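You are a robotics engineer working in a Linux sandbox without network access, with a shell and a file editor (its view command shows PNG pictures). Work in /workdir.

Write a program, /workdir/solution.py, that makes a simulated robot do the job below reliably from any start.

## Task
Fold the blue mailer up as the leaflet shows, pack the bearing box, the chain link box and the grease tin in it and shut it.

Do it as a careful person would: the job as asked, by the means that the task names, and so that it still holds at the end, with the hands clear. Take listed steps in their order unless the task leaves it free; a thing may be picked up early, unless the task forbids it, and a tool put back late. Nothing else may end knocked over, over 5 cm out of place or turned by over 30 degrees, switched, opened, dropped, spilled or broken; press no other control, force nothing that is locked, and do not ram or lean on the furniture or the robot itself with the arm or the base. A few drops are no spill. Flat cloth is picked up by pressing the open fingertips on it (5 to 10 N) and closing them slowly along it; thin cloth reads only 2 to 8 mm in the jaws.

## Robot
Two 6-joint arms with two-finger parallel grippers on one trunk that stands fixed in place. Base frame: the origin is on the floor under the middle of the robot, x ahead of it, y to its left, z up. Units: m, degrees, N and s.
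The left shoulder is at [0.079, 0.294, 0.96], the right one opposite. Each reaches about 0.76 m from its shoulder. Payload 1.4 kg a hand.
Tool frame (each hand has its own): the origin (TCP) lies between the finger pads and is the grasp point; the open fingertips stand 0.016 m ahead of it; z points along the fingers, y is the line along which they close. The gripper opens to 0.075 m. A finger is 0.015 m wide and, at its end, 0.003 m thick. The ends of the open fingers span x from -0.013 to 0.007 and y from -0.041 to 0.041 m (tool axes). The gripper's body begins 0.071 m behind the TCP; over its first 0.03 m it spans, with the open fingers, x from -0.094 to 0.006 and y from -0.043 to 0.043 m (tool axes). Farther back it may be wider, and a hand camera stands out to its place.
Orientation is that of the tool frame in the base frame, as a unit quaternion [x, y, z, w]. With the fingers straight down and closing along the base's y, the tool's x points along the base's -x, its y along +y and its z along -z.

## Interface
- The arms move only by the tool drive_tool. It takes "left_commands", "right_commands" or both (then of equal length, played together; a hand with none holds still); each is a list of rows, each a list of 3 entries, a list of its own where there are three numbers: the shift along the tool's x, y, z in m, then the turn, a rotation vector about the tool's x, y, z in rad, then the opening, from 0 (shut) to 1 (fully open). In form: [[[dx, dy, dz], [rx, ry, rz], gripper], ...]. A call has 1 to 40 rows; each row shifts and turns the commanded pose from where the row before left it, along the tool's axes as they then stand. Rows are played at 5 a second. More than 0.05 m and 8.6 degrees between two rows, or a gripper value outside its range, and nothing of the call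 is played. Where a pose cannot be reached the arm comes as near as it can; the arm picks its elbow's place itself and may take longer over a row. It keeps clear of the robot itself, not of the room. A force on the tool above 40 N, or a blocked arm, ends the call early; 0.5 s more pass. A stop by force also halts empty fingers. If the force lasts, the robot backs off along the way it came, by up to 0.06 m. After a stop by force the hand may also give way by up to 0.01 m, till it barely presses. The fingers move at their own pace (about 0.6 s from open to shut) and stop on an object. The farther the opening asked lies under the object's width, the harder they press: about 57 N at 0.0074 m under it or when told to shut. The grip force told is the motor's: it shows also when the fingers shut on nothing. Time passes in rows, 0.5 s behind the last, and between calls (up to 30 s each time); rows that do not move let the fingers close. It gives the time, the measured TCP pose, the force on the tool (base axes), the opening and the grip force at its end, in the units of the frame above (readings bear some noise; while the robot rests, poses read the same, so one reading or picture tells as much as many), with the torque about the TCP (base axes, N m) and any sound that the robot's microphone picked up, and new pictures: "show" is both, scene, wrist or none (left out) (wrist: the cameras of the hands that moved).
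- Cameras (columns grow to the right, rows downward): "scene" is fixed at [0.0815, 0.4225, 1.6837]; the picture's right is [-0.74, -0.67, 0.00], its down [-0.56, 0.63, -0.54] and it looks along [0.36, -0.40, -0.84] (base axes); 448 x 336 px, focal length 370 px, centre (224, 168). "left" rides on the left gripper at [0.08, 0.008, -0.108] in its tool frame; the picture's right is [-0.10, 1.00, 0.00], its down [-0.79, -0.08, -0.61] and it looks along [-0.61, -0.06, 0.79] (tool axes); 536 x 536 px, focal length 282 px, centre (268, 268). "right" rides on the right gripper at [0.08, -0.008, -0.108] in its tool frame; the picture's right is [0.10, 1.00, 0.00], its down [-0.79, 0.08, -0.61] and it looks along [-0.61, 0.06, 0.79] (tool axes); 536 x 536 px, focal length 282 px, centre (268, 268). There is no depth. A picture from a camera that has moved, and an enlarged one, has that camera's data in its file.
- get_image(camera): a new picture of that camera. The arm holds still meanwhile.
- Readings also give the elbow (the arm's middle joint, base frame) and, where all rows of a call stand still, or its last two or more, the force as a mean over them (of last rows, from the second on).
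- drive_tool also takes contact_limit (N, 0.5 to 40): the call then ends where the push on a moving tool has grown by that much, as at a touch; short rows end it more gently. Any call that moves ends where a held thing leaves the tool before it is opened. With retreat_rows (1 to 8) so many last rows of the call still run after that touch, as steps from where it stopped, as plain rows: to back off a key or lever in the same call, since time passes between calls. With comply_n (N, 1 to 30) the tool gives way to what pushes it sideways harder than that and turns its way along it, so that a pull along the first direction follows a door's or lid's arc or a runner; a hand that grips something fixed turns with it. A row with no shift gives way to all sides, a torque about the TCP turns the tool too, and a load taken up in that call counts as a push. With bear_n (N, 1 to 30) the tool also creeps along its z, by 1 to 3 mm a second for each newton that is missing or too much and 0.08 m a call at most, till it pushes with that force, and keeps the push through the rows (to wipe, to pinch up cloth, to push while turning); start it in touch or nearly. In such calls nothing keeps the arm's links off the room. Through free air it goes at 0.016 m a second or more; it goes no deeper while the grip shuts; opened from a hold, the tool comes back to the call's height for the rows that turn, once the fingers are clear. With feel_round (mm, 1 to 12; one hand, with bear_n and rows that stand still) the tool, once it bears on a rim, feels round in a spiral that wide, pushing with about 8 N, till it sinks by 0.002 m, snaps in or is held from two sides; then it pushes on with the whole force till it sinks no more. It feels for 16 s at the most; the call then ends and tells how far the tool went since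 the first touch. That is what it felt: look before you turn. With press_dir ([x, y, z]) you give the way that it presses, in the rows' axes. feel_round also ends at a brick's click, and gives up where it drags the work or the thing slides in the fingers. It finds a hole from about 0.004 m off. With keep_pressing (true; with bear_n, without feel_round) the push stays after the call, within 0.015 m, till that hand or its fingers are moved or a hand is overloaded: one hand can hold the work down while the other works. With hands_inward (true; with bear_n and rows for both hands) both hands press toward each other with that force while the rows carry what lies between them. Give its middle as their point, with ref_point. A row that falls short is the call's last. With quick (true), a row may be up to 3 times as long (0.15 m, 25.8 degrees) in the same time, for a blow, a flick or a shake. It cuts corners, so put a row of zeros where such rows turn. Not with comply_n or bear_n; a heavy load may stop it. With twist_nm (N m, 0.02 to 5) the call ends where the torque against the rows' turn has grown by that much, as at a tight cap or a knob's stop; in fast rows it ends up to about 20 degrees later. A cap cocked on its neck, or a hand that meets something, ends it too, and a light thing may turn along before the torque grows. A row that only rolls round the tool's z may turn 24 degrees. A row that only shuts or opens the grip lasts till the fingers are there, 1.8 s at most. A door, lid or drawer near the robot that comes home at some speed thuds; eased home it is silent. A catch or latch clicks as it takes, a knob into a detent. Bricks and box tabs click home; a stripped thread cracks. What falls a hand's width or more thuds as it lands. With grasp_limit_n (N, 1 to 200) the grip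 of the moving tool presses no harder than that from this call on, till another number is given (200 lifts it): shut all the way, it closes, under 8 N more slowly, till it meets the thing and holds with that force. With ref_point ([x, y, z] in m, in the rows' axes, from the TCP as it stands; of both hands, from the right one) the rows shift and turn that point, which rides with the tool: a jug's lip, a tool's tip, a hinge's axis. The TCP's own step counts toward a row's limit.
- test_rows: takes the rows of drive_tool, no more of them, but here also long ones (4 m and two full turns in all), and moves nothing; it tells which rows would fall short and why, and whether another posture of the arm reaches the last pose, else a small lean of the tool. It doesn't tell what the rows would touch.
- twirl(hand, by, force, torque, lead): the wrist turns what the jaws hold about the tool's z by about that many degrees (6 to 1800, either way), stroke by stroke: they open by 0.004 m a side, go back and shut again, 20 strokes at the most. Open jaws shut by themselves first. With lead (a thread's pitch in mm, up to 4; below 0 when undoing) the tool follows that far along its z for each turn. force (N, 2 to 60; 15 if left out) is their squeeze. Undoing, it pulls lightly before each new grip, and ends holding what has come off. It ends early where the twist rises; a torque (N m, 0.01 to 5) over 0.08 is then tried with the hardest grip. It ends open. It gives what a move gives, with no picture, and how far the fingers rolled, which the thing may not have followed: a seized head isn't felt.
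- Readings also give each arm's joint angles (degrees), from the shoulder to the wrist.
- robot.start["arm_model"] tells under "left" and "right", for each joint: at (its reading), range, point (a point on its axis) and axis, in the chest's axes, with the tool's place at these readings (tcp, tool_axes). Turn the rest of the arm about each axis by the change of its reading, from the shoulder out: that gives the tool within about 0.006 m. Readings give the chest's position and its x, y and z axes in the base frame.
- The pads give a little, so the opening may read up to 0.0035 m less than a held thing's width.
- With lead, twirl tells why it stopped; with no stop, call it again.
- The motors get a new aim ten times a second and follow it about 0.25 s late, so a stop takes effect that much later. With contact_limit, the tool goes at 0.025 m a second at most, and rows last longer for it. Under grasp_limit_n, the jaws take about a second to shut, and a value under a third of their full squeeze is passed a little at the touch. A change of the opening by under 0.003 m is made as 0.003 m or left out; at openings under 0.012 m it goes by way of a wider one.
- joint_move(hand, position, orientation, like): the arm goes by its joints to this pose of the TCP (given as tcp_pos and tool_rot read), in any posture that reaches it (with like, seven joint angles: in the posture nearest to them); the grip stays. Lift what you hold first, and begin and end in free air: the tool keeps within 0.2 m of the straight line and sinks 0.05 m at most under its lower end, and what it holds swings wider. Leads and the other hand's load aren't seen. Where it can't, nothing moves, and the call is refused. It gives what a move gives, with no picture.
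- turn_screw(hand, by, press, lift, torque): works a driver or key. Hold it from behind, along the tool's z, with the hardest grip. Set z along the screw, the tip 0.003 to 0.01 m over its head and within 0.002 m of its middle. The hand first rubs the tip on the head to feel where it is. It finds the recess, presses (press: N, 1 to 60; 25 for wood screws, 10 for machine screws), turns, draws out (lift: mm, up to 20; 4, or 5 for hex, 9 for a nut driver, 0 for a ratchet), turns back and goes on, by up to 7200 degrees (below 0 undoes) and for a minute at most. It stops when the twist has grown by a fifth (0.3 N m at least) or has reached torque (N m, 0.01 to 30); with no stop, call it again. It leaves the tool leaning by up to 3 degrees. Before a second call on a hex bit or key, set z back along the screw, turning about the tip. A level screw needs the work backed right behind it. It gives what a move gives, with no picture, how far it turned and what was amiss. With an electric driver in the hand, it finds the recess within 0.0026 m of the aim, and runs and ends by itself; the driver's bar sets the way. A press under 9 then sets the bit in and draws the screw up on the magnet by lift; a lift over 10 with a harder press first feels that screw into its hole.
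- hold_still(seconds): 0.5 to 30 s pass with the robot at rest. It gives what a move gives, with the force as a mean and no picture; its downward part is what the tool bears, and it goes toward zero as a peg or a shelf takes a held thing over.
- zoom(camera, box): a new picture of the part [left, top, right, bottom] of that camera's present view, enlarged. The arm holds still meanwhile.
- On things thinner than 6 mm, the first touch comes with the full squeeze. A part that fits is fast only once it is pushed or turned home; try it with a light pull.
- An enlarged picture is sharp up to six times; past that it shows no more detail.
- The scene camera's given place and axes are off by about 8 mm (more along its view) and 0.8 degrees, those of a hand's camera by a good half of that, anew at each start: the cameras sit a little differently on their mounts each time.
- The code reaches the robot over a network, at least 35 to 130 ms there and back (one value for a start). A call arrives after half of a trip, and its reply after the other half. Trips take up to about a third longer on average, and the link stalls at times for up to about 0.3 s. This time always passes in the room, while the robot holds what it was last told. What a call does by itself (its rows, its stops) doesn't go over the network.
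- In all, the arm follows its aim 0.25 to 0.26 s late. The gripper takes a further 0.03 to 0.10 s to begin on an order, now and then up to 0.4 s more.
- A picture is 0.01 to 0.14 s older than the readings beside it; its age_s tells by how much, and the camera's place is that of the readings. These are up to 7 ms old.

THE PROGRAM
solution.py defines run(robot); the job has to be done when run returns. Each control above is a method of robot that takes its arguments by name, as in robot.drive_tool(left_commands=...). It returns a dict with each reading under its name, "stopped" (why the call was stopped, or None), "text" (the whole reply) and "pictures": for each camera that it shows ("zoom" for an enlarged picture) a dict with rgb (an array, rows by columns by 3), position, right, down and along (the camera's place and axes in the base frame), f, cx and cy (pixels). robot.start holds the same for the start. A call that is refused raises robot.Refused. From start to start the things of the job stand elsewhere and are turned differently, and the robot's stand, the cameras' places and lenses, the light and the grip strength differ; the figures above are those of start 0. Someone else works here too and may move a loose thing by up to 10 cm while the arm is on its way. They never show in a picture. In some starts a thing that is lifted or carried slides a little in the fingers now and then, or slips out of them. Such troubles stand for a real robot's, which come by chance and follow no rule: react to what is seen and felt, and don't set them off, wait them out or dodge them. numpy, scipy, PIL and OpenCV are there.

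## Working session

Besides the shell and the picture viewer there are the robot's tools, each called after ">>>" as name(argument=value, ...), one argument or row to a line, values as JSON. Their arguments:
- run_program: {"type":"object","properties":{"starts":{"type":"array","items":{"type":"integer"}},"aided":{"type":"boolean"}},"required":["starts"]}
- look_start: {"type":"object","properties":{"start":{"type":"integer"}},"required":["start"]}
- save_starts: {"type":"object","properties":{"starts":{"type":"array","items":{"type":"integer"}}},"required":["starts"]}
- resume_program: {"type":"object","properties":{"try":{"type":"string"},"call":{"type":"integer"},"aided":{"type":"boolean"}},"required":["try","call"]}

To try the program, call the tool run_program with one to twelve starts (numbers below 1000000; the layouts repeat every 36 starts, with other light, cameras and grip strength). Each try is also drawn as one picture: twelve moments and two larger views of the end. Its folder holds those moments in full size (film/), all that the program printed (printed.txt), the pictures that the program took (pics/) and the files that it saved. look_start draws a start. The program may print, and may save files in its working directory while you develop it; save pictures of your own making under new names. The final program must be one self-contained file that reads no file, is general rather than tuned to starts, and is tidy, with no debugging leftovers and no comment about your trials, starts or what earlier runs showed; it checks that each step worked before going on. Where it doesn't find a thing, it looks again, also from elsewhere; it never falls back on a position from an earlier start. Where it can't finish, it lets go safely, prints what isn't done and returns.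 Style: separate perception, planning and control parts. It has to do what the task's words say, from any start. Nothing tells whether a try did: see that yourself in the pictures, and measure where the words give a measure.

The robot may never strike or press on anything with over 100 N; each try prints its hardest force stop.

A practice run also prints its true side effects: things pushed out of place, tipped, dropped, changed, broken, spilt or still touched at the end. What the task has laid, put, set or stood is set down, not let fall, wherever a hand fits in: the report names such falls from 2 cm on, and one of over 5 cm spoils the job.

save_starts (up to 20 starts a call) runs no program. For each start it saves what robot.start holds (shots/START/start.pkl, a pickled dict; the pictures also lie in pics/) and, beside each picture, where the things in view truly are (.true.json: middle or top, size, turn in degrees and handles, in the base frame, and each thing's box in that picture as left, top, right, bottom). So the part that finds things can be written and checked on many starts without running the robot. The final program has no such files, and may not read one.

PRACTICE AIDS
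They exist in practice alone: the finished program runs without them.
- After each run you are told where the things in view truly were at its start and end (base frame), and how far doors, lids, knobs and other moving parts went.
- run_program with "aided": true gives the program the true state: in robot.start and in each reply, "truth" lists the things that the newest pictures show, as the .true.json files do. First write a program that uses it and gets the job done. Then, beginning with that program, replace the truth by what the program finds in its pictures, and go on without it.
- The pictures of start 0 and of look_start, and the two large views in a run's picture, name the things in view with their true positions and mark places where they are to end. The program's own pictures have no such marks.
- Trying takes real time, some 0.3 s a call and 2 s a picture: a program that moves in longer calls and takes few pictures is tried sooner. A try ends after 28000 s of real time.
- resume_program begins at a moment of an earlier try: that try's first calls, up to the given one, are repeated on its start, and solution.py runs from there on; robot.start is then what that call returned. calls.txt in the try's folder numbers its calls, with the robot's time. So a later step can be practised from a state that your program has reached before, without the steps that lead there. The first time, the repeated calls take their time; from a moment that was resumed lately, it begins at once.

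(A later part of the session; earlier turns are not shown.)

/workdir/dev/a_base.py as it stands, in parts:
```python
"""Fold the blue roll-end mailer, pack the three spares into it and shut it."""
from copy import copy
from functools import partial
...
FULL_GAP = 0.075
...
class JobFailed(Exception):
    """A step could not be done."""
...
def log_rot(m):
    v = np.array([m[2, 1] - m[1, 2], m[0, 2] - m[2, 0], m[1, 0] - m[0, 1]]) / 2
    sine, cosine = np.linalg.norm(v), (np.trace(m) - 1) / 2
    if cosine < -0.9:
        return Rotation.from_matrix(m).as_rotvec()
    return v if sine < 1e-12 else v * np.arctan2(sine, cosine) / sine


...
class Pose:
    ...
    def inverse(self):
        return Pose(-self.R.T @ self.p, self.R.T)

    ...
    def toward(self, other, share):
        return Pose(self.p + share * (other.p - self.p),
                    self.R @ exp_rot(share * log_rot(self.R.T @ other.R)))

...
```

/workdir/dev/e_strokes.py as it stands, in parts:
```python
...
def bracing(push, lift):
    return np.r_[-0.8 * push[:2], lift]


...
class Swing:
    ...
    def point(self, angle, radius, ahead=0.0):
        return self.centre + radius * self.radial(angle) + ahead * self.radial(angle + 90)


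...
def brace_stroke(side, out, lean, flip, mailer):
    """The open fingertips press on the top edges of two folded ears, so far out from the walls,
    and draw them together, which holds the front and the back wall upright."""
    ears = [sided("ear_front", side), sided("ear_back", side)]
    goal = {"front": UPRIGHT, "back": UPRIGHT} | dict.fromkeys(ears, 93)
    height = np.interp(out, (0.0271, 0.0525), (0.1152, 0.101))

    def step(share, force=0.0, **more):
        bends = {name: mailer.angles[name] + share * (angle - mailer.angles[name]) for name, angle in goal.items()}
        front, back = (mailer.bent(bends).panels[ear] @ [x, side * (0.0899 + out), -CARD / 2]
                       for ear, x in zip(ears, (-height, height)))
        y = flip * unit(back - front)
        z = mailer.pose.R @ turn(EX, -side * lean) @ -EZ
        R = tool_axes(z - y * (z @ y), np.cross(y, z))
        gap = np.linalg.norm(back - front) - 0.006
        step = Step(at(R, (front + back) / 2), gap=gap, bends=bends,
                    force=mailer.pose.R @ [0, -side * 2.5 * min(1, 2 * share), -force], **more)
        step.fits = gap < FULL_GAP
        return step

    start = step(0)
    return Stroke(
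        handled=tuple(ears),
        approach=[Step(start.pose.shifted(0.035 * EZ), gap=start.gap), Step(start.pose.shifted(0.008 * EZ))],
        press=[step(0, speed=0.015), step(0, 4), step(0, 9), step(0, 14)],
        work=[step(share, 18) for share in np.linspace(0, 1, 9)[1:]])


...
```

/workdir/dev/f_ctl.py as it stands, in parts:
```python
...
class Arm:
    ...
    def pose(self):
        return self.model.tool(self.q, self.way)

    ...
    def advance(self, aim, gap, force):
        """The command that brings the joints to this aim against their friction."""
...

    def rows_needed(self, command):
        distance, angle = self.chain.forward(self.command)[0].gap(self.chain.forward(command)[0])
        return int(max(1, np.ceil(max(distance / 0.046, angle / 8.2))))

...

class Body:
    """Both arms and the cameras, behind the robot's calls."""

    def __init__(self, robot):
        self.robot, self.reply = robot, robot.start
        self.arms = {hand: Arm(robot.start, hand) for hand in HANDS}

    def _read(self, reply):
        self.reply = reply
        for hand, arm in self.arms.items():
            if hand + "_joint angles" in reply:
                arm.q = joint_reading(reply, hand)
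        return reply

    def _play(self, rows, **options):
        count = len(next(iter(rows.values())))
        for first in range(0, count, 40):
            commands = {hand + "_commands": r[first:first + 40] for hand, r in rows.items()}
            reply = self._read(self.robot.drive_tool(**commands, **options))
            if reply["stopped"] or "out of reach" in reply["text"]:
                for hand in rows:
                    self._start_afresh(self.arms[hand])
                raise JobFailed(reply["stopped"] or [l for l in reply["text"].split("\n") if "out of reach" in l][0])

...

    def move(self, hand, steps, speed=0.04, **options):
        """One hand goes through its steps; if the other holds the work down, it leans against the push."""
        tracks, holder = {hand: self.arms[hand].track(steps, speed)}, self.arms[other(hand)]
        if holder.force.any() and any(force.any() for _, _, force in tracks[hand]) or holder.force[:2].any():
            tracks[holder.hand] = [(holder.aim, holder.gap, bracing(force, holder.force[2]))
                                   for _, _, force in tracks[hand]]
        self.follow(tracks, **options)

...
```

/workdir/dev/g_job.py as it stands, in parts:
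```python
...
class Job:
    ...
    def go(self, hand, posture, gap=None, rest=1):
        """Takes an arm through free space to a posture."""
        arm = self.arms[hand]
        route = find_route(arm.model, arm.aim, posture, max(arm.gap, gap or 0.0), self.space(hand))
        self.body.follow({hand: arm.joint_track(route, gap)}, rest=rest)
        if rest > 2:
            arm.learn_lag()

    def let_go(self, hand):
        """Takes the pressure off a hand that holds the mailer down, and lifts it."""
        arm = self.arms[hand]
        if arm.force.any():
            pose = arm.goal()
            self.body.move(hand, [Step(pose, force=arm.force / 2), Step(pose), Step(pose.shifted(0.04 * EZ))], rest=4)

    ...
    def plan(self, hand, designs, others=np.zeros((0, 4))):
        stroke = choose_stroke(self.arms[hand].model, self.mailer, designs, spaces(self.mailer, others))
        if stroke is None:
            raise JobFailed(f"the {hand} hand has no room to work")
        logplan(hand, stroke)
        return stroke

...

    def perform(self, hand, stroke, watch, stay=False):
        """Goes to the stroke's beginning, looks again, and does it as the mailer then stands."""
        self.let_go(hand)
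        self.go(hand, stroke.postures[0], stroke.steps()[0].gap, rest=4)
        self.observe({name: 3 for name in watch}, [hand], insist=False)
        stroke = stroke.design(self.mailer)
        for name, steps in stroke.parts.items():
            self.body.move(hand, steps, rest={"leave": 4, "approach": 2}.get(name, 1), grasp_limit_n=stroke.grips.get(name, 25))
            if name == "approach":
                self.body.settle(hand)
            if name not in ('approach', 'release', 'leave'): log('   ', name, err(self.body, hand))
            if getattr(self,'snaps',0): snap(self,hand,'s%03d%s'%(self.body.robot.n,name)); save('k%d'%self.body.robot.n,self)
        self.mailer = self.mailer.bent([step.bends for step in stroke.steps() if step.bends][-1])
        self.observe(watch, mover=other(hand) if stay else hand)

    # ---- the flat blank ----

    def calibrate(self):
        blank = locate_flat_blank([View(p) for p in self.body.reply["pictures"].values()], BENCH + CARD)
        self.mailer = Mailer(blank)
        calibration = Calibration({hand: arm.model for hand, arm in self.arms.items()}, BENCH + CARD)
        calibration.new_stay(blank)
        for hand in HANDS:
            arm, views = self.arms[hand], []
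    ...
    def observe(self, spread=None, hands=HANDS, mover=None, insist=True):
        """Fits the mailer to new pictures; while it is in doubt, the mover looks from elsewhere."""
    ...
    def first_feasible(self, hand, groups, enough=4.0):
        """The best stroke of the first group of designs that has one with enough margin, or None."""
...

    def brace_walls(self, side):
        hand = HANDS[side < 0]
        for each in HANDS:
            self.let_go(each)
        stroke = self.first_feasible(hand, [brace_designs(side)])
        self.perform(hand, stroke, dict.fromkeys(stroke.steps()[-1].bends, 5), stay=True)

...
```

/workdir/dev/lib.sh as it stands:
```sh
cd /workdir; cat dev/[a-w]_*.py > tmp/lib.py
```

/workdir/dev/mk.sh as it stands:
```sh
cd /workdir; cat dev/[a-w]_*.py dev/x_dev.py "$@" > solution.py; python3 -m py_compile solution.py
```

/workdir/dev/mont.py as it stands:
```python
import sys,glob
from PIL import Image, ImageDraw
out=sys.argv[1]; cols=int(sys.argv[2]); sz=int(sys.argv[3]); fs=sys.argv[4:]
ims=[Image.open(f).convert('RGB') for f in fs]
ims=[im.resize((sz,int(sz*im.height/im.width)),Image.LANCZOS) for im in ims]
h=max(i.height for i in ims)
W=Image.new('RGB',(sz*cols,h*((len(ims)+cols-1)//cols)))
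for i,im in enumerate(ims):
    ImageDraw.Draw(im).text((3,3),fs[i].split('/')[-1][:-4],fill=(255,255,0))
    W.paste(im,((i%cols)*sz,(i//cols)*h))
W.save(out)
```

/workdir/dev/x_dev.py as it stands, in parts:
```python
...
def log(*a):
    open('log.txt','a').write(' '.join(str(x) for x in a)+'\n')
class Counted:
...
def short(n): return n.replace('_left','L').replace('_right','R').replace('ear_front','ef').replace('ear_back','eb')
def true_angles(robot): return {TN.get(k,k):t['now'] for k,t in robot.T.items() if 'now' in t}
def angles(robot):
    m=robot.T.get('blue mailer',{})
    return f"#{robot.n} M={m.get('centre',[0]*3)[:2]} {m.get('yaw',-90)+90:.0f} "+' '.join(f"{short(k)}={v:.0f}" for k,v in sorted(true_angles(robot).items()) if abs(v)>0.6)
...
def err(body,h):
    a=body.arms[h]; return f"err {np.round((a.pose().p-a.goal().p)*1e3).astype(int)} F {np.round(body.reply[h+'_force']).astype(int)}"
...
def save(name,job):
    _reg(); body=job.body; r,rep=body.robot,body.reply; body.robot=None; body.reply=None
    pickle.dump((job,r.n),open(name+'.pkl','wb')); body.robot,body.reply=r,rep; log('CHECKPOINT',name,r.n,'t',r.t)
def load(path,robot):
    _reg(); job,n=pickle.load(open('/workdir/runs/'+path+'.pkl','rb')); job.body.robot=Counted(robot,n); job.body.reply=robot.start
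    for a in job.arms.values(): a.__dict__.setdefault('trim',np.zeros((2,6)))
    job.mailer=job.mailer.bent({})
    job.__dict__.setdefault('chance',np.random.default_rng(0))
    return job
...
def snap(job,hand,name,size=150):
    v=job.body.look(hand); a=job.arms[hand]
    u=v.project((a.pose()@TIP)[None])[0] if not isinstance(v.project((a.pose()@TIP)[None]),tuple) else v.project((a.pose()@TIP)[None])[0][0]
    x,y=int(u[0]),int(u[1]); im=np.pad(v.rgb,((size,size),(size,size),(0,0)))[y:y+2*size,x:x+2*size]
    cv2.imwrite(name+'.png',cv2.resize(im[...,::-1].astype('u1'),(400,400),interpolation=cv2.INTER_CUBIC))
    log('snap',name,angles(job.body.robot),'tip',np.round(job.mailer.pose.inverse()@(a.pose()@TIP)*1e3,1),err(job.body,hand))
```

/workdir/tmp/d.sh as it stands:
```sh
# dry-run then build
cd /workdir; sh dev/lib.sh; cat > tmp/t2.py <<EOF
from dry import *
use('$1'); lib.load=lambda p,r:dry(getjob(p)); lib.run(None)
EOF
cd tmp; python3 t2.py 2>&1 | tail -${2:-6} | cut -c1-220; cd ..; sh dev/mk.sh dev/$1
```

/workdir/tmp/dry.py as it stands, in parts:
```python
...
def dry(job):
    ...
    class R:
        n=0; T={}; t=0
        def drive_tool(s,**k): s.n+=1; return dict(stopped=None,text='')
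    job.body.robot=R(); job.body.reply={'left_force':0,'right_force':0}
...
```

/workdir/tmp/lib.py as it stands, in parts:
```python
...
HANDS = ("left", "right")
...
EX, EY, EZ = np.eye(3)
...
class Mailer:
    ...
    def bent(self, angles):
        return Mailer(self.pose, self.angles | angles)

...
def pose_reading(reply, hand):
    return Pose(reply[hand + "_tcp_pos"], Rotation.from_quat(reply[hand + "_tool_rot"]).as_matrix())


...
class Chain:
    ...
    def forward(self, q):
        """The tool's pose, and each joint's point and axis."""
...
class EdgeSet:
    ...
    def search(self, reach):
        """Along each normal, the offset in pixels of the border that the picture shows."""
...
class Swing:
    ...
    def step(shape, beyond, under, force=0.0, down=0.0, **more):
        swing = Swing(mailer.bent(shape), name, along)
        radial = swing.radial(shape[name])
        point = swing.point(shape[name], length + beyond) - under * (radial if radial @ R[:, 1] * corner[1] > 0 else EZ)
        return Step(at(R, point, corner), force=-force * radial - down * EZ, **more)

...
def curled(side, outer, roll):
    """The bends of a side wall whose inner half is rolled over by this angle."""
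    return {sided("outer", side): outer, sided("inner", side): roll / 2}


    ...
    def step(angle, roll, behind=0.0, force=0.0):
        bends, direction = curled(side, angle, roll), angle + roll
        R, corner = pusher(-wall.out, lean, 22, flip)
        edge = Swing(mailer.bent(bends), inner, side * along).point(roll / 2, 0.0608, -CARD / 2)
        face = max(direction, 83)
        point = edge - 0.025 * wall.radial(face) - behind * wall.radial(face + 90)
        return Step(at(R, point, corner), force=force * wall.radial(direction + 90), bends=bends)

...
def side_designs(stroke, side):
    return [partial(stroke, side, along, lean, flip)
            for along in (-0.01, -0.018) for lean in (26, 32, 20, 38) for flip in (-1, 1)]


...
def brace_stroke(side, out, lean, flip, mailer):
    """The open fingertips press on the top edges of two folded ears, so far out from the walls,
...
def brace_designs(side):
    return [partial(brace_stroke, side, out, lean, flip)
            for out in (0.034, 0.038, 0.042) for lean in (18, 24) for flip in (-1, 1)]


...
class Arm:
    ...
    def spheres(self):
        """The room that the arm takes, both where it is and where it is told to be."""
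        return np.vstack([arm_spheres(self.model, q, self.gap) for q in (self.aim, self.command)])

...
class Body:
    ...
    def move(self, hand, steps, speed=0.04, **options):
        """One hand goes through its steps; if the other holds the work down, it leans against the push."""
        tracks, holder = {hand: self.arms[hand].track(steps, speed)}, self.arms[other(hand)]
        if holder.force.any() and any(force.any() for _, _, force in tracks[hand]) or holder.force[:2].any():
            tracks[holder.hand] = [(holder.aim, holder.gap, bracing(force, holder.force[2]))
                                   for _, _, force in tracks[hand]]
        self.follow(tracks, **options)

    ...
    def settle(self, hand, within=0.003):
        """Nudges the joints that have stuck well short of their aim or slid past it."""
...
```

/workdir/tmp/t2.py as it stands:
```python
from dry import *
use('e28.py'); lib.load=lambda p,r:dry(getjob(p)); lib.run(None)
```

```bash
cd /workdir; python3 - <<'EOF'
p='dev/g_job.py'; s=open(p).read()
a=s.index("    def perform(self"); b=s.index("    # ---- the flat blank")
s=s[:a]+'''    def prepare(self, hand, stroke, watch):
        """Goes to the stroke's beginning, looks again, and fits the stroke to the mailer as it then stands."""
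        self.let_go(hand)
        self.go(hand, stroke.postures[0], stroke.steps()[0].gap, rest=4)
        self.observe({name: 3 for name in watch}, [hand], insist=False)
        return stroke.design(self.mailer)

    def play(self, hand, stroke, *parts):
        """Does these parts of a stroke, or all of them."""
        for name in parts or stroke.parts:
            steps = stroke.parts[name]
            self.body.move(hand, steps, rest={"leave": 4, "approach": 2}.get(name, 1), grasp_limit_n=stroke.grips.get(name, 25))
            if name == "approach":
                self.body.settle(hand)
            self.mailer = self.mailer.bent(next((step.bends for step in steps[::-1] if step.bends), {}))
            if name not in ('approach', 'release', 'leave'): log('   ', name, err(self.body, hand))
            if getattr(self,'snaps',0): snap(self,hand,'s%03d%s'%(self.body.robot.n,name)); save('k%d'%self.body.robot.n,self)

    def perform(self, hand, stroke, watch):
        self.play(hand, self.prepare(hand, stroke, watch))
        self.observe(watch, mover=hand)

'''+s[b:]
a=s.index("    def brace_walls(self")
s=s[:a]+'''    def close_side(self, side):
        hand, helper = HANDS[side < 0], HANDS[side > 0]
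        for each in HANDS:
            self.let_go(each)
        brace = self.first_feasible(helper, [brace_designs(-side)])
        brace = self.prepare(helper, brace, brace.steps()[-1].bends)
        self.play(helper, brace, "approach", "press")
        self.roll(side, brace)

    def roll(self, side, brace):
        hand, helper = HANDS[side < 0], HANDS[side > 0]
        roll = self.plan(hand, side_designs(roll_stroke, side), self.arms[helper].spheres())
        roll = self.prepare(hand, roll, curled(side, 0, 0))
        self.play(hand, roll, "approach", "sweep")
        self.play(helper, brace, "work")
        self.play(hand, roll, "work", "work2", "pinch")
'''
open(p,'w').write(s)
EOF
cat > dev/e28.py <<'EOF'
@guarded
def run(robot):
    job=load('051_start0/d4',robot)
    before=job.mailer.bent(dict(front=71,back=72,ear_front_left=73,ear_back_left=70))
    brace=brace_stroke(1,0.042,18,-1,before)
    job.body.move('left',brace.parts['work'][::-1]+brace.parts['press'][-1:],rest=3)
    job.mailer=before.bent(dict(ear_front_left=66,ear_back_left=61))
    job.observe(dict(front=8,back=8,outer_right=10,inner_right=4))
    job.roll(-1,brace)
EOF
sh tmp/d.sh e28.py
```

```text
plan right roll_stroke -1 -0.01 26 -1 m17
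```

>>> resume_program(
  try="051_start0",
  call=305,
  aided=true,
)

```text
start 0: the program ran to its end; ended at 766 s after 14 calls; force stops 0; side effects: spares mailer right side is still touched; spares mailer right inner is still touched; spares mailer left front ear is still touched; spares mailer left back ear is still touched; picture: runs/053_start0/film.png
truly, at the start (base frame, m): blue mailer middle [0.488, 0.246, 0.741], turned -85.0 degrees; bearing box middle [0.511, -0.099, 0.752], turned -27.0 degrees; blue mailer inside top [0.492, 0.246, 0.743], turned -85.0 degrees; chain link box middle [0.473, -0.162, 0.752], turned -34.0 degrees; grease tin middle [0.436, -0.224, 0.753], turned -31.0 degrees; blue mailer front wall middle [0.401, 0.238, 0.741], turned to 0.0 degrees (shut 90.0, open 0.0); blue mailer right front ear middle [0.412, 0.124, 0.741], turned to -0.0 degrees (shut 90.0, open 0.0); blue mailer left front ear middle [0.392, 0.353, 0.741], turned to -0.0 degrees (shut 90.0, open 0.0); blue mailer right outer wall middle [0.499, 0.121, 0.741], turned to -0.0 degrees (shut 90.0, open 0.0); blue mailer right wall top middle [0.502, 0.087, 0.741], turned to 0.0 degrees (shut 90.0, open 0.0); blue mailer left outer wall middle [0.477, 0.37, 0.741], turned to -0.0 degrees (shut 90.0, open 0.0); blue mailer right inner wall middle [0.505, 0.053, 0.741], turned to 0.0 degrees (shut 90.0, open 0.0); blue mailer back wall middle [0.576, 0.254, 0.741], turned to -0.0 degrees (shut 90.0, open 0.0); blue mailer left wall top middle [0.474, 0.405, 0.741], turned to 0.0 degrees (shut 90.0, open 0.0); blue mailer right back ear middle [0.584, 0.139, 0.741], turned to 0.0 degrees (shut 90.0, open 0.0); blue mailer left inner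 wall middle [0.471, 0.439, 0.741], turned to 0.0 degrees (shut 90.0, open 0.0)
truly, at the end (base frame, m): blue mailer middle [0.376, 0.238, 0.741], turned -90.0 degrees; bearing box middle [0.511, -0.099, 0.752], turned -27.0 degrees; blue mailer inside top [0.38, 0.238, 0.743], turned -90.0 degrees; chain link box middle [0.473, -0.162, 0.752], turned -34.0 degrees; grease tin middle [0.436, -0.224, 0.753], turned -31.0 degrees; blue mailer right wall top middle [0.376, 0.148, 0.806], turned to 56.4 degrees (shut 90.0, open 0.0); blue mailer right inner wall middle [0.376, 0.171, 0.784], turned to 84.0 degrees (shut 90.0, open 0.0); blue mailer left outer wall middle [0.376, 0.363, 0.742], turned to 0.0 degrees (shut 90.0, open 0.0); blue mailer right outer wall middle [0.376, 0.145, 0.773], turned to 90.6 degrees (shut 90.0, open 0.0); blue mailer left front ear middle [0.33, 0.345, 0.775], turned to 46.5 degrees (shut 90.0, open 0.0); blue mailer left back ear middle [0.421, 0.345, 0.775], turned to 47.1 degrees (shut 90.0, open 0.0); blue mailer right front ear middle [0.337, 0.15, 0.776], turned to 94.3 degrees (shut 90.0, open 0.0); blue mailer left wall top middle [0.376, 0.398, 0.742], turned to 0.1 degrees (shut 90.0, open 0.0); blue mailer right lid wing middle [0.458, 0.133, 0.857], turned to -0.2 degrees (shut 90.0, open 0.0); blue mailer left inner wall middle [0.376, 0.432, 0.742], turned to 0.0 degrees (shut 90.0, open 0.0); blue mailer back wall middle [0.439, 0.238, 0.772], turned to 77.4 degrees (shut 90.0, open 0.0)
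truly, parts that move: blue mailer front wall turns from 90 (shut) to 0 (open) degrees: 0 at the start, 0 to 86.8 on the way, 76.9 at the end; blue mailer right front ear turns from 90 (shut) to 0 (open) degrees: -0 at the start, -0 to 94.3 on the way, 94.3 at the end; blue mailer left front ear turns from 90 (shut) to 0 (open) degrees: -0 at the start, -0 to 70.1 on the way, 46.5 at the end; blue mailer right outer wall turns from 90 (shut) to 0 (open) degrees: -0 at the start, -0 to 90.6 on the way, 90.6 at the end; blue mailer right wall top turns from 90 (shut) to 0 (open) degrees: 0 at the start, 0 to 65.6 on the way, 56.4 at the end; blue mailer left outer wall turns from 90 (shut) to 0 (open) degrees: -0 at the start, -0 to 7 on the way, 0 at the end; blue mailer right inner wall turns from 90 (shut) to 0 (open) degrees: 0 at the start, 0 to 84 on the way, 84 at the end; blue mailer back wall turns from 90 (shut) to 0 (open) degrees: -0 at the start, -0 to 89.4 on the way, 77.4 at the end
```

```bash
cd /workdir/runs/053_start0; cat log.txt | grep -v 'settle\|CHECKPOINT' | cut -c1-230; python3 ../../dev/mont.py ../../tmp/m.png 3 330 $(ls s3*.png | sort)
```

```text
      #306 back=85 ebL=39 efL=44 front=77 outerL=7 M=[0.382, 0.23, 0.753] -3.0 t7
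  see#308 [0.378 0.227] -0.7 s0.51/340 front=78 back=89(85) ebL=60(39) efL=66(44) efR=67(69) outerR=32(26) innerR=19 ['back', 'inner_right', 'floor']
plan right roll_stroke -1 -0.01 26 -1 m13
  see#310 [0.38  0.249] -1.4 s0.46/218 back=88(86) ebL=60(39) efL=66(44) efR=67(69) outerR=36(26) innerR=14(3) ['floor']
snap s311approach #312 M=[0.382, 0.23] -3 back=86 ebL=39 efL=44 efR=69 innerR=3 outerL=7 outerR=26 topR=25 tip [  -0.7 -191.1   63.4] err [ 2 -1  0] F [-2 -2  1]
      #313 efR=94 innerR=9 outerR=90 topR=54
    sweep err [6 1 8] F [-1 -1  4]
snap s313sweep #314 M=[0.382, 0.229] -3 back=86 ebL=38 efL=43 efR=94 innerR=9 outerL=6 outerR=90 topR=54 tip [  8.3 -80.5  77.7] err [6 1 8] F [-1 -1  4]
      #315 ebL=50 efR=89 outerL=0 topR=42 M=[0.378, 0.233, 0.741] 1.0 t0
    work err [-19   5 -36] F [-1  1  2]
snap s315work #316 M=[0.378, 0.233] 1 ebL=50 efL=46 efR=89 front=77 innerR=8 outerR=88 topR=42 tip [-18.1  99.   14.7] err [-19   5 -36] F [-1  1  2]
      #317 back=77 efL=47 innerR=22 outerR=87 topR=65
    work err [5 4 4] F [-2 -3  3]
snap s317work #318 M=[0.375, 0.236] 0 back=77 ebL=48 efL=47 efR=90 innerR=22 outerR=87 topR=66 tip [ -3.4 -73.1  60.6] err [5 4 4] F [-2 -3  3]
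      #319 ebL=47 efR=94 innerR=84 outerR=91 topR=56 M=[0.376, 0.238, 0.741] 0.0 t0
EXC JobFailed('stopped in row 19 (right hand): the held thing left the tool; the commanded pose is now the measured one') [('roll', 1892), ('play', 1713), ('move', 1614), ('follow', 1606), ('_play', 1590)]
```

View /workdir/tmp/m.png

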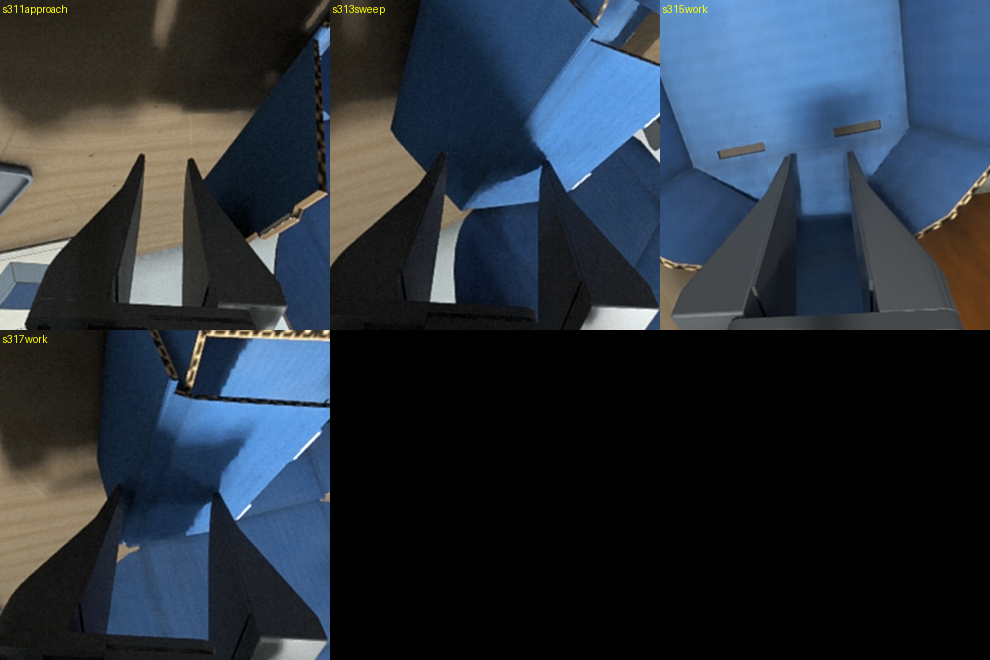

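```bash
cd /workdir; python3 - <<'EOF'
p='dev/f_ctl.py'; s=open(p).read()
a=s.index("    def rows_needed(self"); b=s.index("class Body:")
s=s[:a]+'''    def rows_needed(self, start, command):
        distance, angle = self.chain.forward(start)[0].gap(self.chain.forward(command)[0])
        return int(max(1, np.ceil(max(distance / 0.046, angle / 8.2))))

    def rows(self, start, command, gap, count):
        first, last = self.chain.forward(start)[0], self.chain.forward(command)[0]
        poses = [first.toward(last, k / count) for k in range(count + 1)]
        changes = [before.inverse() @ pose for before, pose in zip(poses, poses[1:])]
        return [[change.p.tolist(), log_rot(change.R).tolist(), float(np.clip(gap / FULL_GAP, 0, 1))]
                for change in changes]

    def start_afresh(self):
        self.aim, self.command = self.q.copy(), self.q.copy()
        self.way, self.force = np.zeros(6), np.zeros(3)


'''+s[b:]
a=s.index("    def _play(self"); b=s.index("    def move(self")
s=s[:a]+'''    def _play(self, frames, **options):
        """Plays frames, each a joint command and a gap for every moving hand, in as few calls as may be."""
        while frames:
            rows, ends = {hand: [] for hand in frames[0]}, []
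            for frame in frames:
                count = max(self.arms[hand].rows_needed(self.arms[hand].command, frame[hand][0]) for hand in frame)
                if ends and ends[-1] + count > 40:
                    break
                for hand, (command, gap) in frame.items():
                    rows[hand] += self.arms[hand].rows(self.arms[hand].command, command, gap, count)
                    self.arms[hand].command = command
                ends.append(len(rows[hand]))
            before=self.reply
            reply = self._read(self.robot.drive_tool(**{hand + "_commands": r for hand, r in rows.items()}, **options))
            if reply["stopped"]: log('STOP',reply['stopped'][:70],list(rows),*[(h,before[h+'_force'],reply[h+'_force']) for h in HANDS])
            if "left the tool" in (reply["stopped"] or ""):
                for hand in rows:
                    self.arms[hand].command = self.arms[hand].q.copy()
                frames = frames[min(len(frames) - 1, np.searchsorted(ends, int(re.search(r"row (\\d+)", reply["stopped"])[1]))):]
            elif reply["stopped"] or "out of reach" in reply["text"]:
                for hand in rows:
                    self.arms[hand].start_afresh()
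                raise JobFailed(reply["stopped"] or [l for l in reply["text"].split("\\n") if "out of reach" in l][0])
            else:
                frames = frames[len(ends):]

    def follow(self, tracks, rest=1, **options):
        """Plays the arms' tracks together; the shorter one holds still at its end."""
        count = max(len(track) for track in tracks.values()) + rest
        commands = {hand: [(self.arms[hand].advance(*point), point[1]) for point in track] for hand, track in tracks.items()}
        self._play([{hand: c[min(k, len(c) - 1)] for hand, c in commands.items()} for k in range(count)], **options)

'''+s[b:]
open(p,'w').write(s)
p='dev/a_base.py'; s=open(p).read()
s=s.replace("from copy import copy","import re\nfrom copy import copy")
open(p,'w').write(s)
p='dev/e_strokes.py'; s=open(p).read()
s=s.replace("force=mailer.pose.R @ [0, -side * 2.5 * min(1, 2 * share), -force]","force=mailer.pose.R @ [0, -0.22 * side * force, -force]")
s=s.replace("step(0, 4), step(0, 9), step(0, 14)]","step(0, 4), step(0, 8), step(0, 12)]").replace("step(share, 18) for","step(share, 16) for")
open(p,'w').write(s)
p='dev/f_ctl.py'; s=open(p).read()
s=s.replace('''        if holder.force.any() and any(force.any() for _, _, force in tracks[hand]) or holder.force[:2].any():
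            tracks[holder.hand] = [(holder.aim, holder.gap, bracing(force, holder.force[2]))
                                   for _, _, force in tracks[hand]]''','''        if lean and (holder.force.any() and any(force.any() for _, _, force in tracks[hand]) or holder.force[:2].any()):
            tracks[holder.hand] = [(holder.aim, holder.gap, bracing(force, holder.force[2]))
                                   for _, _, force in tracks[hand]]''').replace("def move(self, hand, steps, speed=0.04, **options):","def move(self, hand, steps, speed=0.04, lean=True, **options):")
open(p,'w').write(s)
p='dev/g_job.py'; s=open(p).read()
s=s.replace("def play(self, hand, stroke, *parts):","def play(self, hand, stroke, *parts, **options):").replace("grasp_limit_n=stroke.grips.get(name, 25))","grasp_limit_n=stroke.grips.get(name, 25), **options)")
s=s.replace('''"approach", "sweep")''','''"approach", "sweep", lean=False)''').replace('brace, "work")','brace, "work", lean=False)').replace('"work2", "pinch")','"work2", "pinch", lean=False)')
open(p,'w').write(s)
EOF
cat > dev/e28.py <<'EOF'
@guarded
def run(robot):
    job=load('051_start0/d4',robot)
    job.let_go('left')
    job.mailer=job.mailer.bent(dict(front=77,back=77,ear_front_left=72,ear_back_left=72,outer_right=36))
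    job.observe(dict(front=5,back=5,outer_right=8,inner_right=4,ear_front_left=5,ear_back_left=5),mover='left')
    job.close_side(-1)
EOF
sed -i "s/def drive_tool(s,\*\*k): s.n+=1; return dict(stopped=None,text='')/def drive_tool(s,**k): s.n+=1; s.t+=.2*len(k.get('left_commands') or k['right_commands'])+.6; return dict(stopped=None,text='')/" tmp/dry.py
sh tmp/d.sh e28.py
```

```text
plan left brace_stroke 1 0.034 18 -1 m21
plan right roll_stroke -1 -0.01 26 -1 m17
```

>>> resume_program(
  try="051_start0",
  call=305,
  aided=true,
)

```text
start 0: the program ran to its end; ended at 798 s after 28 calls; force stops 0; side effects: spares mailer left front ear is still touched; spares mailer left back ear is still touched; spares mailer right side is still touched; spares mailer right inner is still touched; picture: runs/054_start0/film.png
truly, at the start (base frame, m): blue mailer middle [0.488, 0.246, 0.741], turned -85.0 degrees; bearing box middle [0.511, -0.099, 0.752], turned -27.0 degrees; blue mailer inside top [0.492, 0.246, 0.743], turned -85.0 degrees; chain link box middle [0.473, -0.162, 0.752], turned -34.0 degrees; grease tin middle [0.436, -0.224, 0.753], turned -31.0 degrees; blue mailer front wall middle [0.401, 0.238, 0.741], turned to 0.0 degrees (shut 90.0, open 0.0); blue mailer right front ear middle [0.412, 0.124, 0.741], turned to -0.0 degrees (shut 90.0, open 0.0); blue mailer left front ear middle [0.392, 0.353, 0.741], turned to -0.0 degrees (shut 90.0, open 0.0); blue mailer right outer wall middle [0.499, 0.121, 0.741], turned to -0.0 degrees (shut 90.0, open 0.0); blue mailer right wall top middle [0.502, 0.087, 0.741], turned to 0.0 degrees (shut 90.0, open 0.0); blue mailer left outer wall middle [0.477, 0.37, 0.741], turned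 to -0.0 degrees (shut 90.0, open 0.0); blue mailer right inner wall middle [0.505, 0.053, 0.741], turned to 0.0 degrees (shut 90.0, open 0.0); blue mailer back wall middle [0.576, 0.254, 0.741], turned to -0.0 degrees (shut 90.0, open 0.0); blue mailer left wall top middle [0.474, 0.405, 0.741], turned to 0.0 degrees (shut 90.0, open 0.0); blue mailer right back ear middle [0.584, 0.139, 0.741], turned to 0.0 degrees (shut 90.0, open 0.0); blue mailer left inner wall middle [0.471, 0.439, 0.741], turned to 0.0 degrees (shut 90.0, open 0.0)
truly, at the end (base frame, m): blue mailer middle [0.379, 0.232, 0.742], turned -90.0 degrees; bearing box middle [0.511, -0.099, 0.752], turned -27.0 degrees; blue mailer inside top [0.383, 0.232, 0.743], turned -90.0 degrees; chain link box middle [0.473, -0.162, 0.752], turned -34.0 degrees; grease tin middle [0.436, -0.224, 0.753], turned -31.0 degrees; blue mailer right wall top middle [0.379, 0.143, 0.805], turned to 77.5 degrees (shut 90.0, open 0.0); blue mailer right inner wall middle [0.379, 0.152, 0.776], turned to 90.4 degrees (shut 90.0, open 0.0); blue mailer right outer wall middle [0.379, 0.139, 0.773], turned to 90.4 degrees (shut 90.0, open 0.0); blue mailer left front ear middle [0.343, 0.313, 0.774], turned to 110.7 degrees (shut 90.0, open 0.0); blue mailer right front ear middle [0.344, 0.143, 0.774], turned to 90.1 degrees (shut 90.0, open 0.0); blue mailer left back ear middle [0.414, 0.316, 0.773], turned to 104.3 degrees (shut 90.0, open 0.0); blue mailer left outer wall middle [0.38, 0.357, 0.742], turned to 0.1 degrees (shut 90.0, open 0.0); blue mailer left wall top middle [0.38, 0.392, 0.742], turned to -0.1 degrees (shut 90.0, open 0.0); blue mailer right lid wing middle [0.445, 0.127, 0.86], turned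 to -1.2 degrees (shut 90.0, open 0.0); blue mailer front wall middle [0.319, 0.233, 0.773], turned to 83.3 degrees (shut 90.0, open 0.0); blue mailer back wall middle [0.438, 0.232, 0.773], turned to 85.9 degrees (shut 90.0, open 0.0)
truly, parts that move: blue mailer front wall turns from 90 (shut) to 0 (open) degrees: 0 at the start, 0 to 90.6 on the way, 83.3 at the end; blue mailer right front ear turns from 90 (shut) to 0 (open) degrees: -0 at the start, -0 to 92.8 on the way, 90.1 at the end; blue mailer left front ear turns from 90 (shut) to 0 (open) degrees: -0 at the start, -0 to 131.7 on the way, 110.7 at the end; blue mailer right outer wall turns from 90 (shut) to 0 (open) degrees: -0 at the start, -0 to 90.4 on the way, 90.4 at the end; blue mailer right wall top turns from 90 (shut) to 0 (open) degrees: 0 at the start, 0 to 85.8 on the way, 77.5 at the end; blue mailer left outer wall turns from 90 (shut) to 0 (open) degrees: -0 at the start, -0 to 0.8 on the way, 0.1 at the end; blue mailer right inner wall turns from 90 (shut) to 0 (open) degrees: 0 at the start, 0 to 90.4 on the way, 90.4 at the end; blue mailer back wall turns from 90 (shut) to 0 (open) degrees: -0 at the start, -0 to 91.2 on the way, 85.9 at the end
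```

```bash
cd /workdir/runs/054_start0; cat log.txt | grep -v 'settle\|CHECKPOINT' | cut -c1-230; python3 ../../dev/mont.py ../../tmp/m.png 4 300 $(ls s3*.png | sort)
```

```text
      #306 back=81 efL=74 front=80 M=[0.382, 0.232, 0.741] -3.0 t0
  see#308 [0.375 0.229] -3.2 s0.97/331 front=80 back=80 ebL=72 efL=74 outerR=23 innerR=19 ['inner_right']
  see#310 [0.374 0.228] -3.2 s0.97/509 front=80 back=80 ebL=70 efL=73 outerR=25 innerR=19 ['inner_right']
  see#312 [0.374 0.227] -3.2 s0.96/706 front=80 back=80 ebL=70 efL=73 outerR=25 innerR=19 ['inner_right']
plan left brace_stroke 1 0.034 18 -1 m21
  see#314 [0.372 0.227] -3.8 s0.90/115 
snap s316approach #317 M=[0.382, 0.232] -3 back=81 ebL=70 efL=74 efR=69 front=80 outerL=1 tip [  2.2 103.9  64.8] err [1 1 0] F [2 1 0]
    press err [ 0  1 -2] F [ 2  3 13]
snap s318press #319 M=[0.382, 0.232] -3 back=80 ebL=70 efL=75 efR=69 front=82 outerL=1 tip [  0.6 101.8  57.1] err [ 0  1 -2] F [ 2  3 13]
plan right roll_stroke -1 -0.01 26 -1 m17
  see#321 [0.376 0.229] -4.0 s0.90/297 efL=74(76) innerR=18(5) 
snap s322approach #323 M=[0.382, 0.231] -3 ebL=71 ebR=74 efL=76 efR=69 innerR=5 outerL=1 outerR=26 topR=29 tip [  -1.6 -199.9   50.1] err [ 1 -1 -2] F [-3 -3  2]
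      #324 ebR=91 efL=77 efR=90 innerR=9 outerR=90 topR=45
    sweep err [2 4 5] F [ 0 -1  3]
snap s324sweep #325 M=[0.382, 0.231] -3 ebL=72 ebR=91 efL=77 efR=90 innerR=9 outerL=1 outerR=90 topR=45 tip [  3.5 -78.4  74.1] err [2 4 5] F [ 0 -1  3]
      #326 back=91 ebL=121 efL=130 front=91
    work err [ -3 -14  -5] F [ 1 -1 10]
snap s326work #327 M=[0.382, 0.232] -3 back=91 ebL=122 efL=132 efR=90 front=90 innerR=9 outerR=90 topR=44 tip [-6.1 70.7 50. ] err [ -3 -14  -5] F [ 1 -1 10]
      #328 ebL=107 efL=119 front=81 innerR=17 topR=70 M=[0.38, 0.234, 0.741] -1.0 t0
    work err [5 1 2] F [-2 -4  5]
snap s328work #329 M=[0.38, 0.234] -1 ebL=107 efL=119 efR=92 front=81 innerR=17 outerR=90 topR=70 wingR=-1 tip [ -3.3 -75.8  58.6] err [5 1 2] F [-2 -4  5]
      #330 efL=115 efR=93 innerR=72 topR=85
    work2 err [3 1 9] F [-2 -5  4]
snap s330work2 #331 M=[0.379, 0.233] -1 ebL=105 efL=113 efR=92 front=83 innerR=74 outerR=90 topR=86 wingR=-1 tip [ -1.9 -83.4  37.9] err [3 1 9] F [-2 -5  4]
      #332 back=86 ebL=104 efL=111 efR=90 innerR=90 topR=78
    pinch err [ 7  2 11] F [ 0 -1  3]
snap s332pinch #333 M=[0.379, 0.232] 0 back=86 ebL=104 efL=111 efR=90 front=83 innerR=90 outerR=90 topR=78 wingR=-1 tip [  0.8 -86.7  32.7] err [ 7  2 11] F [ 0 -1  3]
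```

View /workdir/tmp/m.png

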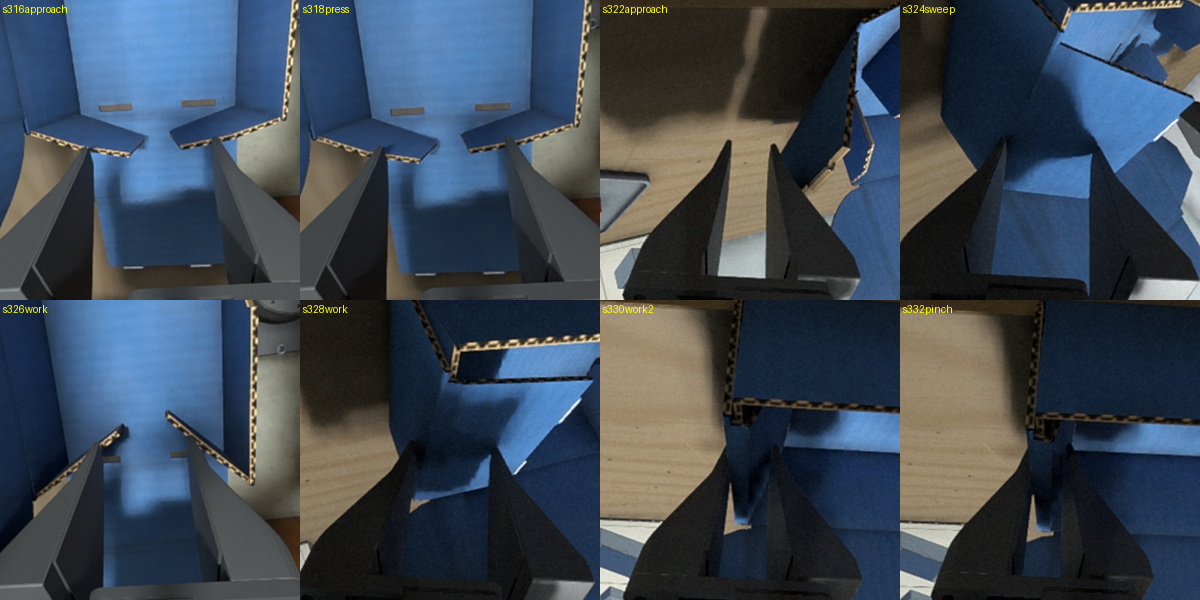

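```bash
cd /workdir; cat > dev/e24.py <<'EOF'
@guarded
def run(robot):
    r=Counted(robot,333)
    R=pose_reading(robot.start,'right').R; dn=R.T@-EZ
    def do(name,rows,**k):
        p=r.drive_tool(right_commands=rows,**k); T=true_angles(r)
        log(name,*[f"{short(n)}={T.get(n,0):.1f}" for n in ('front','back','outer_right','top_right','inner_right','ear_front_right')],'gap %.1f'%(p['right_finger_gap']*1e3),p['right_finger_force'],p['right_force'],p['right_tcp_pos'][2],p['stopped'] or '')
    z=lambda g,d=(0,0,0):[list(map(float,d)),[0,0,0],g]
    def pic(n):
        cv2.imwrite(n+'.png',r.zoom(camera='right',box=[200,230,400,430])['pictures']['zoom']['rgb'][...,::-1]); log(angles(r))
    log(robot.start['right_finger_gap'],robot.start['right_finger_force'])
    pic('a')
    do('25',[z(0)]*10,grasp_limit_n=25)
    do('40',[z(0)]*10,grasp_limit_n=40)
    pic('b')
    do('60',[z(0)]*10,grasp_limit_n=200)
    pic('c')
EOF
sh dev/mk.sh dev/e24.py
```

```text
(no output)
```

>>> resume_program(
  try="054_start0",
  call=333,
  aided=true,
)

```text
start 0: the program ran to its end; ended at 807 s after 6 calls; force stops 0; side effects: spares mailer left front ear is still touched; spares mailer left back ear is still touched; spares mailer right side is still touched; spares mailer right inner is still touched; picture: runs/055_start0/film.png
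truly, at the start (base frame, m): blue mailer middle [0.488, 0.246, 0.741], turned -85.0 degrees; bearing box middle [0.511, -0.099, 0.752], turned -27.0 degrees; blue mailer inside top [0.492, 0.246, 0.743], turned -85.0 degrees; chain link box middle [0.473, -0.162, 0.752], turned -34.0 degrees; grease tin middle [0.436, -0.224, 0.753], turned -31.0 degrees; blue mailer front wall middle [0.401, 0.238, 0.741], turned to 0.0 degrees (shut 90.0, open 0.0); blue mailer right front ear middle [0.412, 0.124, 0.741], turned to -0.0 degrees (shut 90.0, open 0.0); blue mailer left front ear middle [0.392, 0.353, 0.741], turned to -0.0 degrees (shut 90.0, open 0.0); blue mailer right outer wall middle [0.499, 0.121, 0.741], turned to -0.0 degrees (shut 90.0, open 0.0); blue mailer right wall top middle [0.502, 0.087, 0.741], turned to 0.0 degrees (shut 90.0, open 0.0); blue mailer left outer wall middle [0.477, 0.37, 0.741], turned to -0.0 degrees (shut 90.0, open 0.0); blue mailer right inner wall middle [0.505, 0.053, 0.741], turned to 0.0 degrees (shut 90.0, open 0.0); blue mailer back wall middle [0.576, 0.254, 0.741], turned to -0.0 degrees (shut 90.0, open 0.0); blue mailer left wall top middle [0.474, 0.405, 0.741], turned to 0.0 degrees (shut 90.0, open 0.0); blue mailer right back ear middle [0.584, 0.139, 0.741], turned to 0.0 degrees (shut 90.0, open 0.0); blue mailer left inner wall middle [0.471, 0.439, 0.741], turned to 0.0 degrees (shut 90.0, open 0.0)
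truly, at the end (base frame, m): blue mailer middle [0.382, 0.235, 0.742], turned -92.0 degrees; bearing box middle [0.511, -0.099, 0.752], turned -27.0 degrees; blue mailer inside top [0.386, 0.235, 0.743], turned -92.0 degrees; chain link box middle [0.473, -0.162, 0.752], turned -34.0 degrees; grease tin middle [0.436, -0.224, 0.753], turned -31.0 degrees; blue mailer right wall top middle [0.379, 0.145, 0.806], turned to 69.1 degrees (shut 90.0, open 0.0); blue mailer right inner wall middle [0.379, 0.148, 0.776], turned to 110.9 degrees (shut 90.0, open 0.0); blue mailer right outer wall middle [0.379, 0.142, 0.773], turned to 90.0 degrees (shut 90.0, open 0.0); blue mailer left front ear middle [0.345, 0.313, 0.774], turned to 120.7 degrees (shut 90.0, open 0.0); blue mailer right front ear middle [0.343, 0.146, 0.775], turned to 89.5 degrees (shut 90.0, open 0.0); blue mailer left back ear middle [0.418, 0.317, 0.773], turned to 105.7 degrees (shut 90.0, open 0.0); blue mailer left outer wall middle [0.385, 0.36, 0.742], turned to -0.0 degrees (shut 90.0, open 0.0); blue mailer left wall top middle [0.386, 0.395, 0.742], turned to -0.1 degrees (shut 90.0, open 0.0); blue mailer right lid wing middle [0.445, 0.128, 0.859], turned to -1.2 degrees (shut 90.0, open 0.0); blue mailer front wall middle [0.321, 0.237, 0.772], turned to 82.4 degrees (shut 90.0, open 0.0); blue mailer left inner wall middle [0.387, 0.429, 0.742], turned to 0.1 degrees (shut 90.0, open 0.0)
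truly, parts that move: blue mailer front wall turns from 90 (shut) to 0 (open) degrees: 0 at the start, 0 to 90.6 on the way, 82.4 at the end; blue mailer right front ear turns from 90 (shut) to 0 (open) degrees: -0 at the start, -0 to 92.8 on the way, 89.5 at the end; blue mailer left front ear turns from 90 (shut) to 0 (open) degrees: -0 at the start, -0 to 131.7 on the way, 120.7 at the end; blue mailer right outer wall turns from 90 (shut) to 0 (open) degrees: -0 at the start, -0 to 90.4 on the way, 90 at the end; blue mailer right wall top turns from 90 (shut) to 0 (open) degrees: 0 at the start, 0 to 85.8 on the way, 69.1 at the end; blue mailer left outer wall turns from 90 (shut) to 0 (open) degrees: -0 at the start, -0 to 0.8 on the way, -0 at the end; blue mailer right inner wall turns from 90 (shut) to 0 (open) degrees: 0 at the start, 0 to 110.9 on the way, 110.9 at the end; blue mailer back wall turns from 90 (shut) to 0 (open) degrees: -0 at the start, -0 to 91.2 on the way, 85.8 at the end
```

```bash
cd /workdir/runs/055_start0; cat log.txt | grep -v 'settle\|CHECKPOINT' | cut -c1-330; python3 ../../dev/mont.py ../../tmp/m.png 3 400 a.png b.png c.png
```

```text
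0.0154 20.3
#334 M=[0.379, 0.232] 0 back=86 ebL=104 efL=111 efR=90 front=83 innerR=90 outerR=90 topR=78 wingR=-1
      #335 M=[0.379, 0.232, 0.742] 0.0 t0
25 front=83.3 back=85.9 outerR=90.4 topR=76.6 innerR=91.9 efR=90.0 gap 15.2 21.0 [0.1, 0.2, 3.3] 0.798 
      #336 efL=121 innerR=111 topR=69
40 front=82.4 back=85.8 outerR=90.0 topR=69.2 innerR=110.8 efR=89.6 gap 8.7 32.4 [1.6, 2.5, 1.7] 0.7982 
#337 M=[0.381, 0.235] -1 back=86 ebL=106 efL=121 efR=90 front=82 innerR=111 outerR=90 topR=69 wingR=-1
      #338 M=[0.382, 0.235, 0.742] -2.0 t0
60 front=82.4 back=0.0 outerR=90.0 topR=69.1 innerR=110.9 efR=89.5 gap 8.5 57.2 [-1.3, -1.4, 1.5] 0.798 
#339 M=[0.382, 0.235] -2 ebL=106 efL=121 efR=90 front=82 innerR=111 outerR=90 topR=69 wingR=-1
```

View /workdir/tmp/m.png

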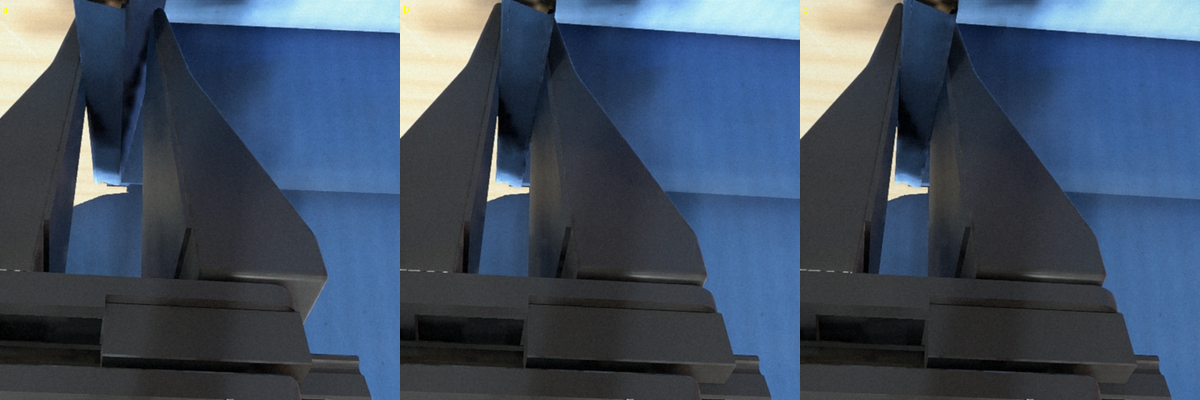

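```bash
cd /workdir; cat > dev/e24.py <<'EOF'
@guarded
def run(robot):
    r=Counted(robot,339)
    R=pose_reading(robot.start,'right').R; dn=R.T@-EZ
    def do(name,rows,h='right',**k):
        p=r.drive_tool(**{h+'_commands':rows},**k); T=true_angles(r)
        log(name,*[f"{short(n)}={T.get(n,0):.1f}" for n in ('front','back','outer_right','top_right','inner_right','ear_front_right')],'gap %.1f'%(p['right_finger_gap']*1e3),p['right_finger_force'],p['right_force'],p['right_tcp_pos'][2],p['stopped'] or '')
        return p
    z=lambda g,d=(0,0,0):[list(map(float,d)),[0,0,0],g/75]
    def pic(n):
        cv2.imwrite(n+'.png',r.zoom(camera='right',box=[200,130,400,330])['pictures']['zoom']['rgb'][...,::-1]); log(angles(r))
    pic('a')
    do('o12',[z(12.5)]*8)
    do('o16',[z(16)]*8)
    pic('b')
    do('p15',[z(0)]*10,grasp_limit_n=15)
    for k in range(3): do('down',[z(0,dn*.002)]*4+[z(0)]*2)
    pic('c')
    p=do('o16',[z(16)]*8)
    log(p['text'][:900])
EOF
sh dev/mk.sh dev/e24.py
```

```text
(no output)
```

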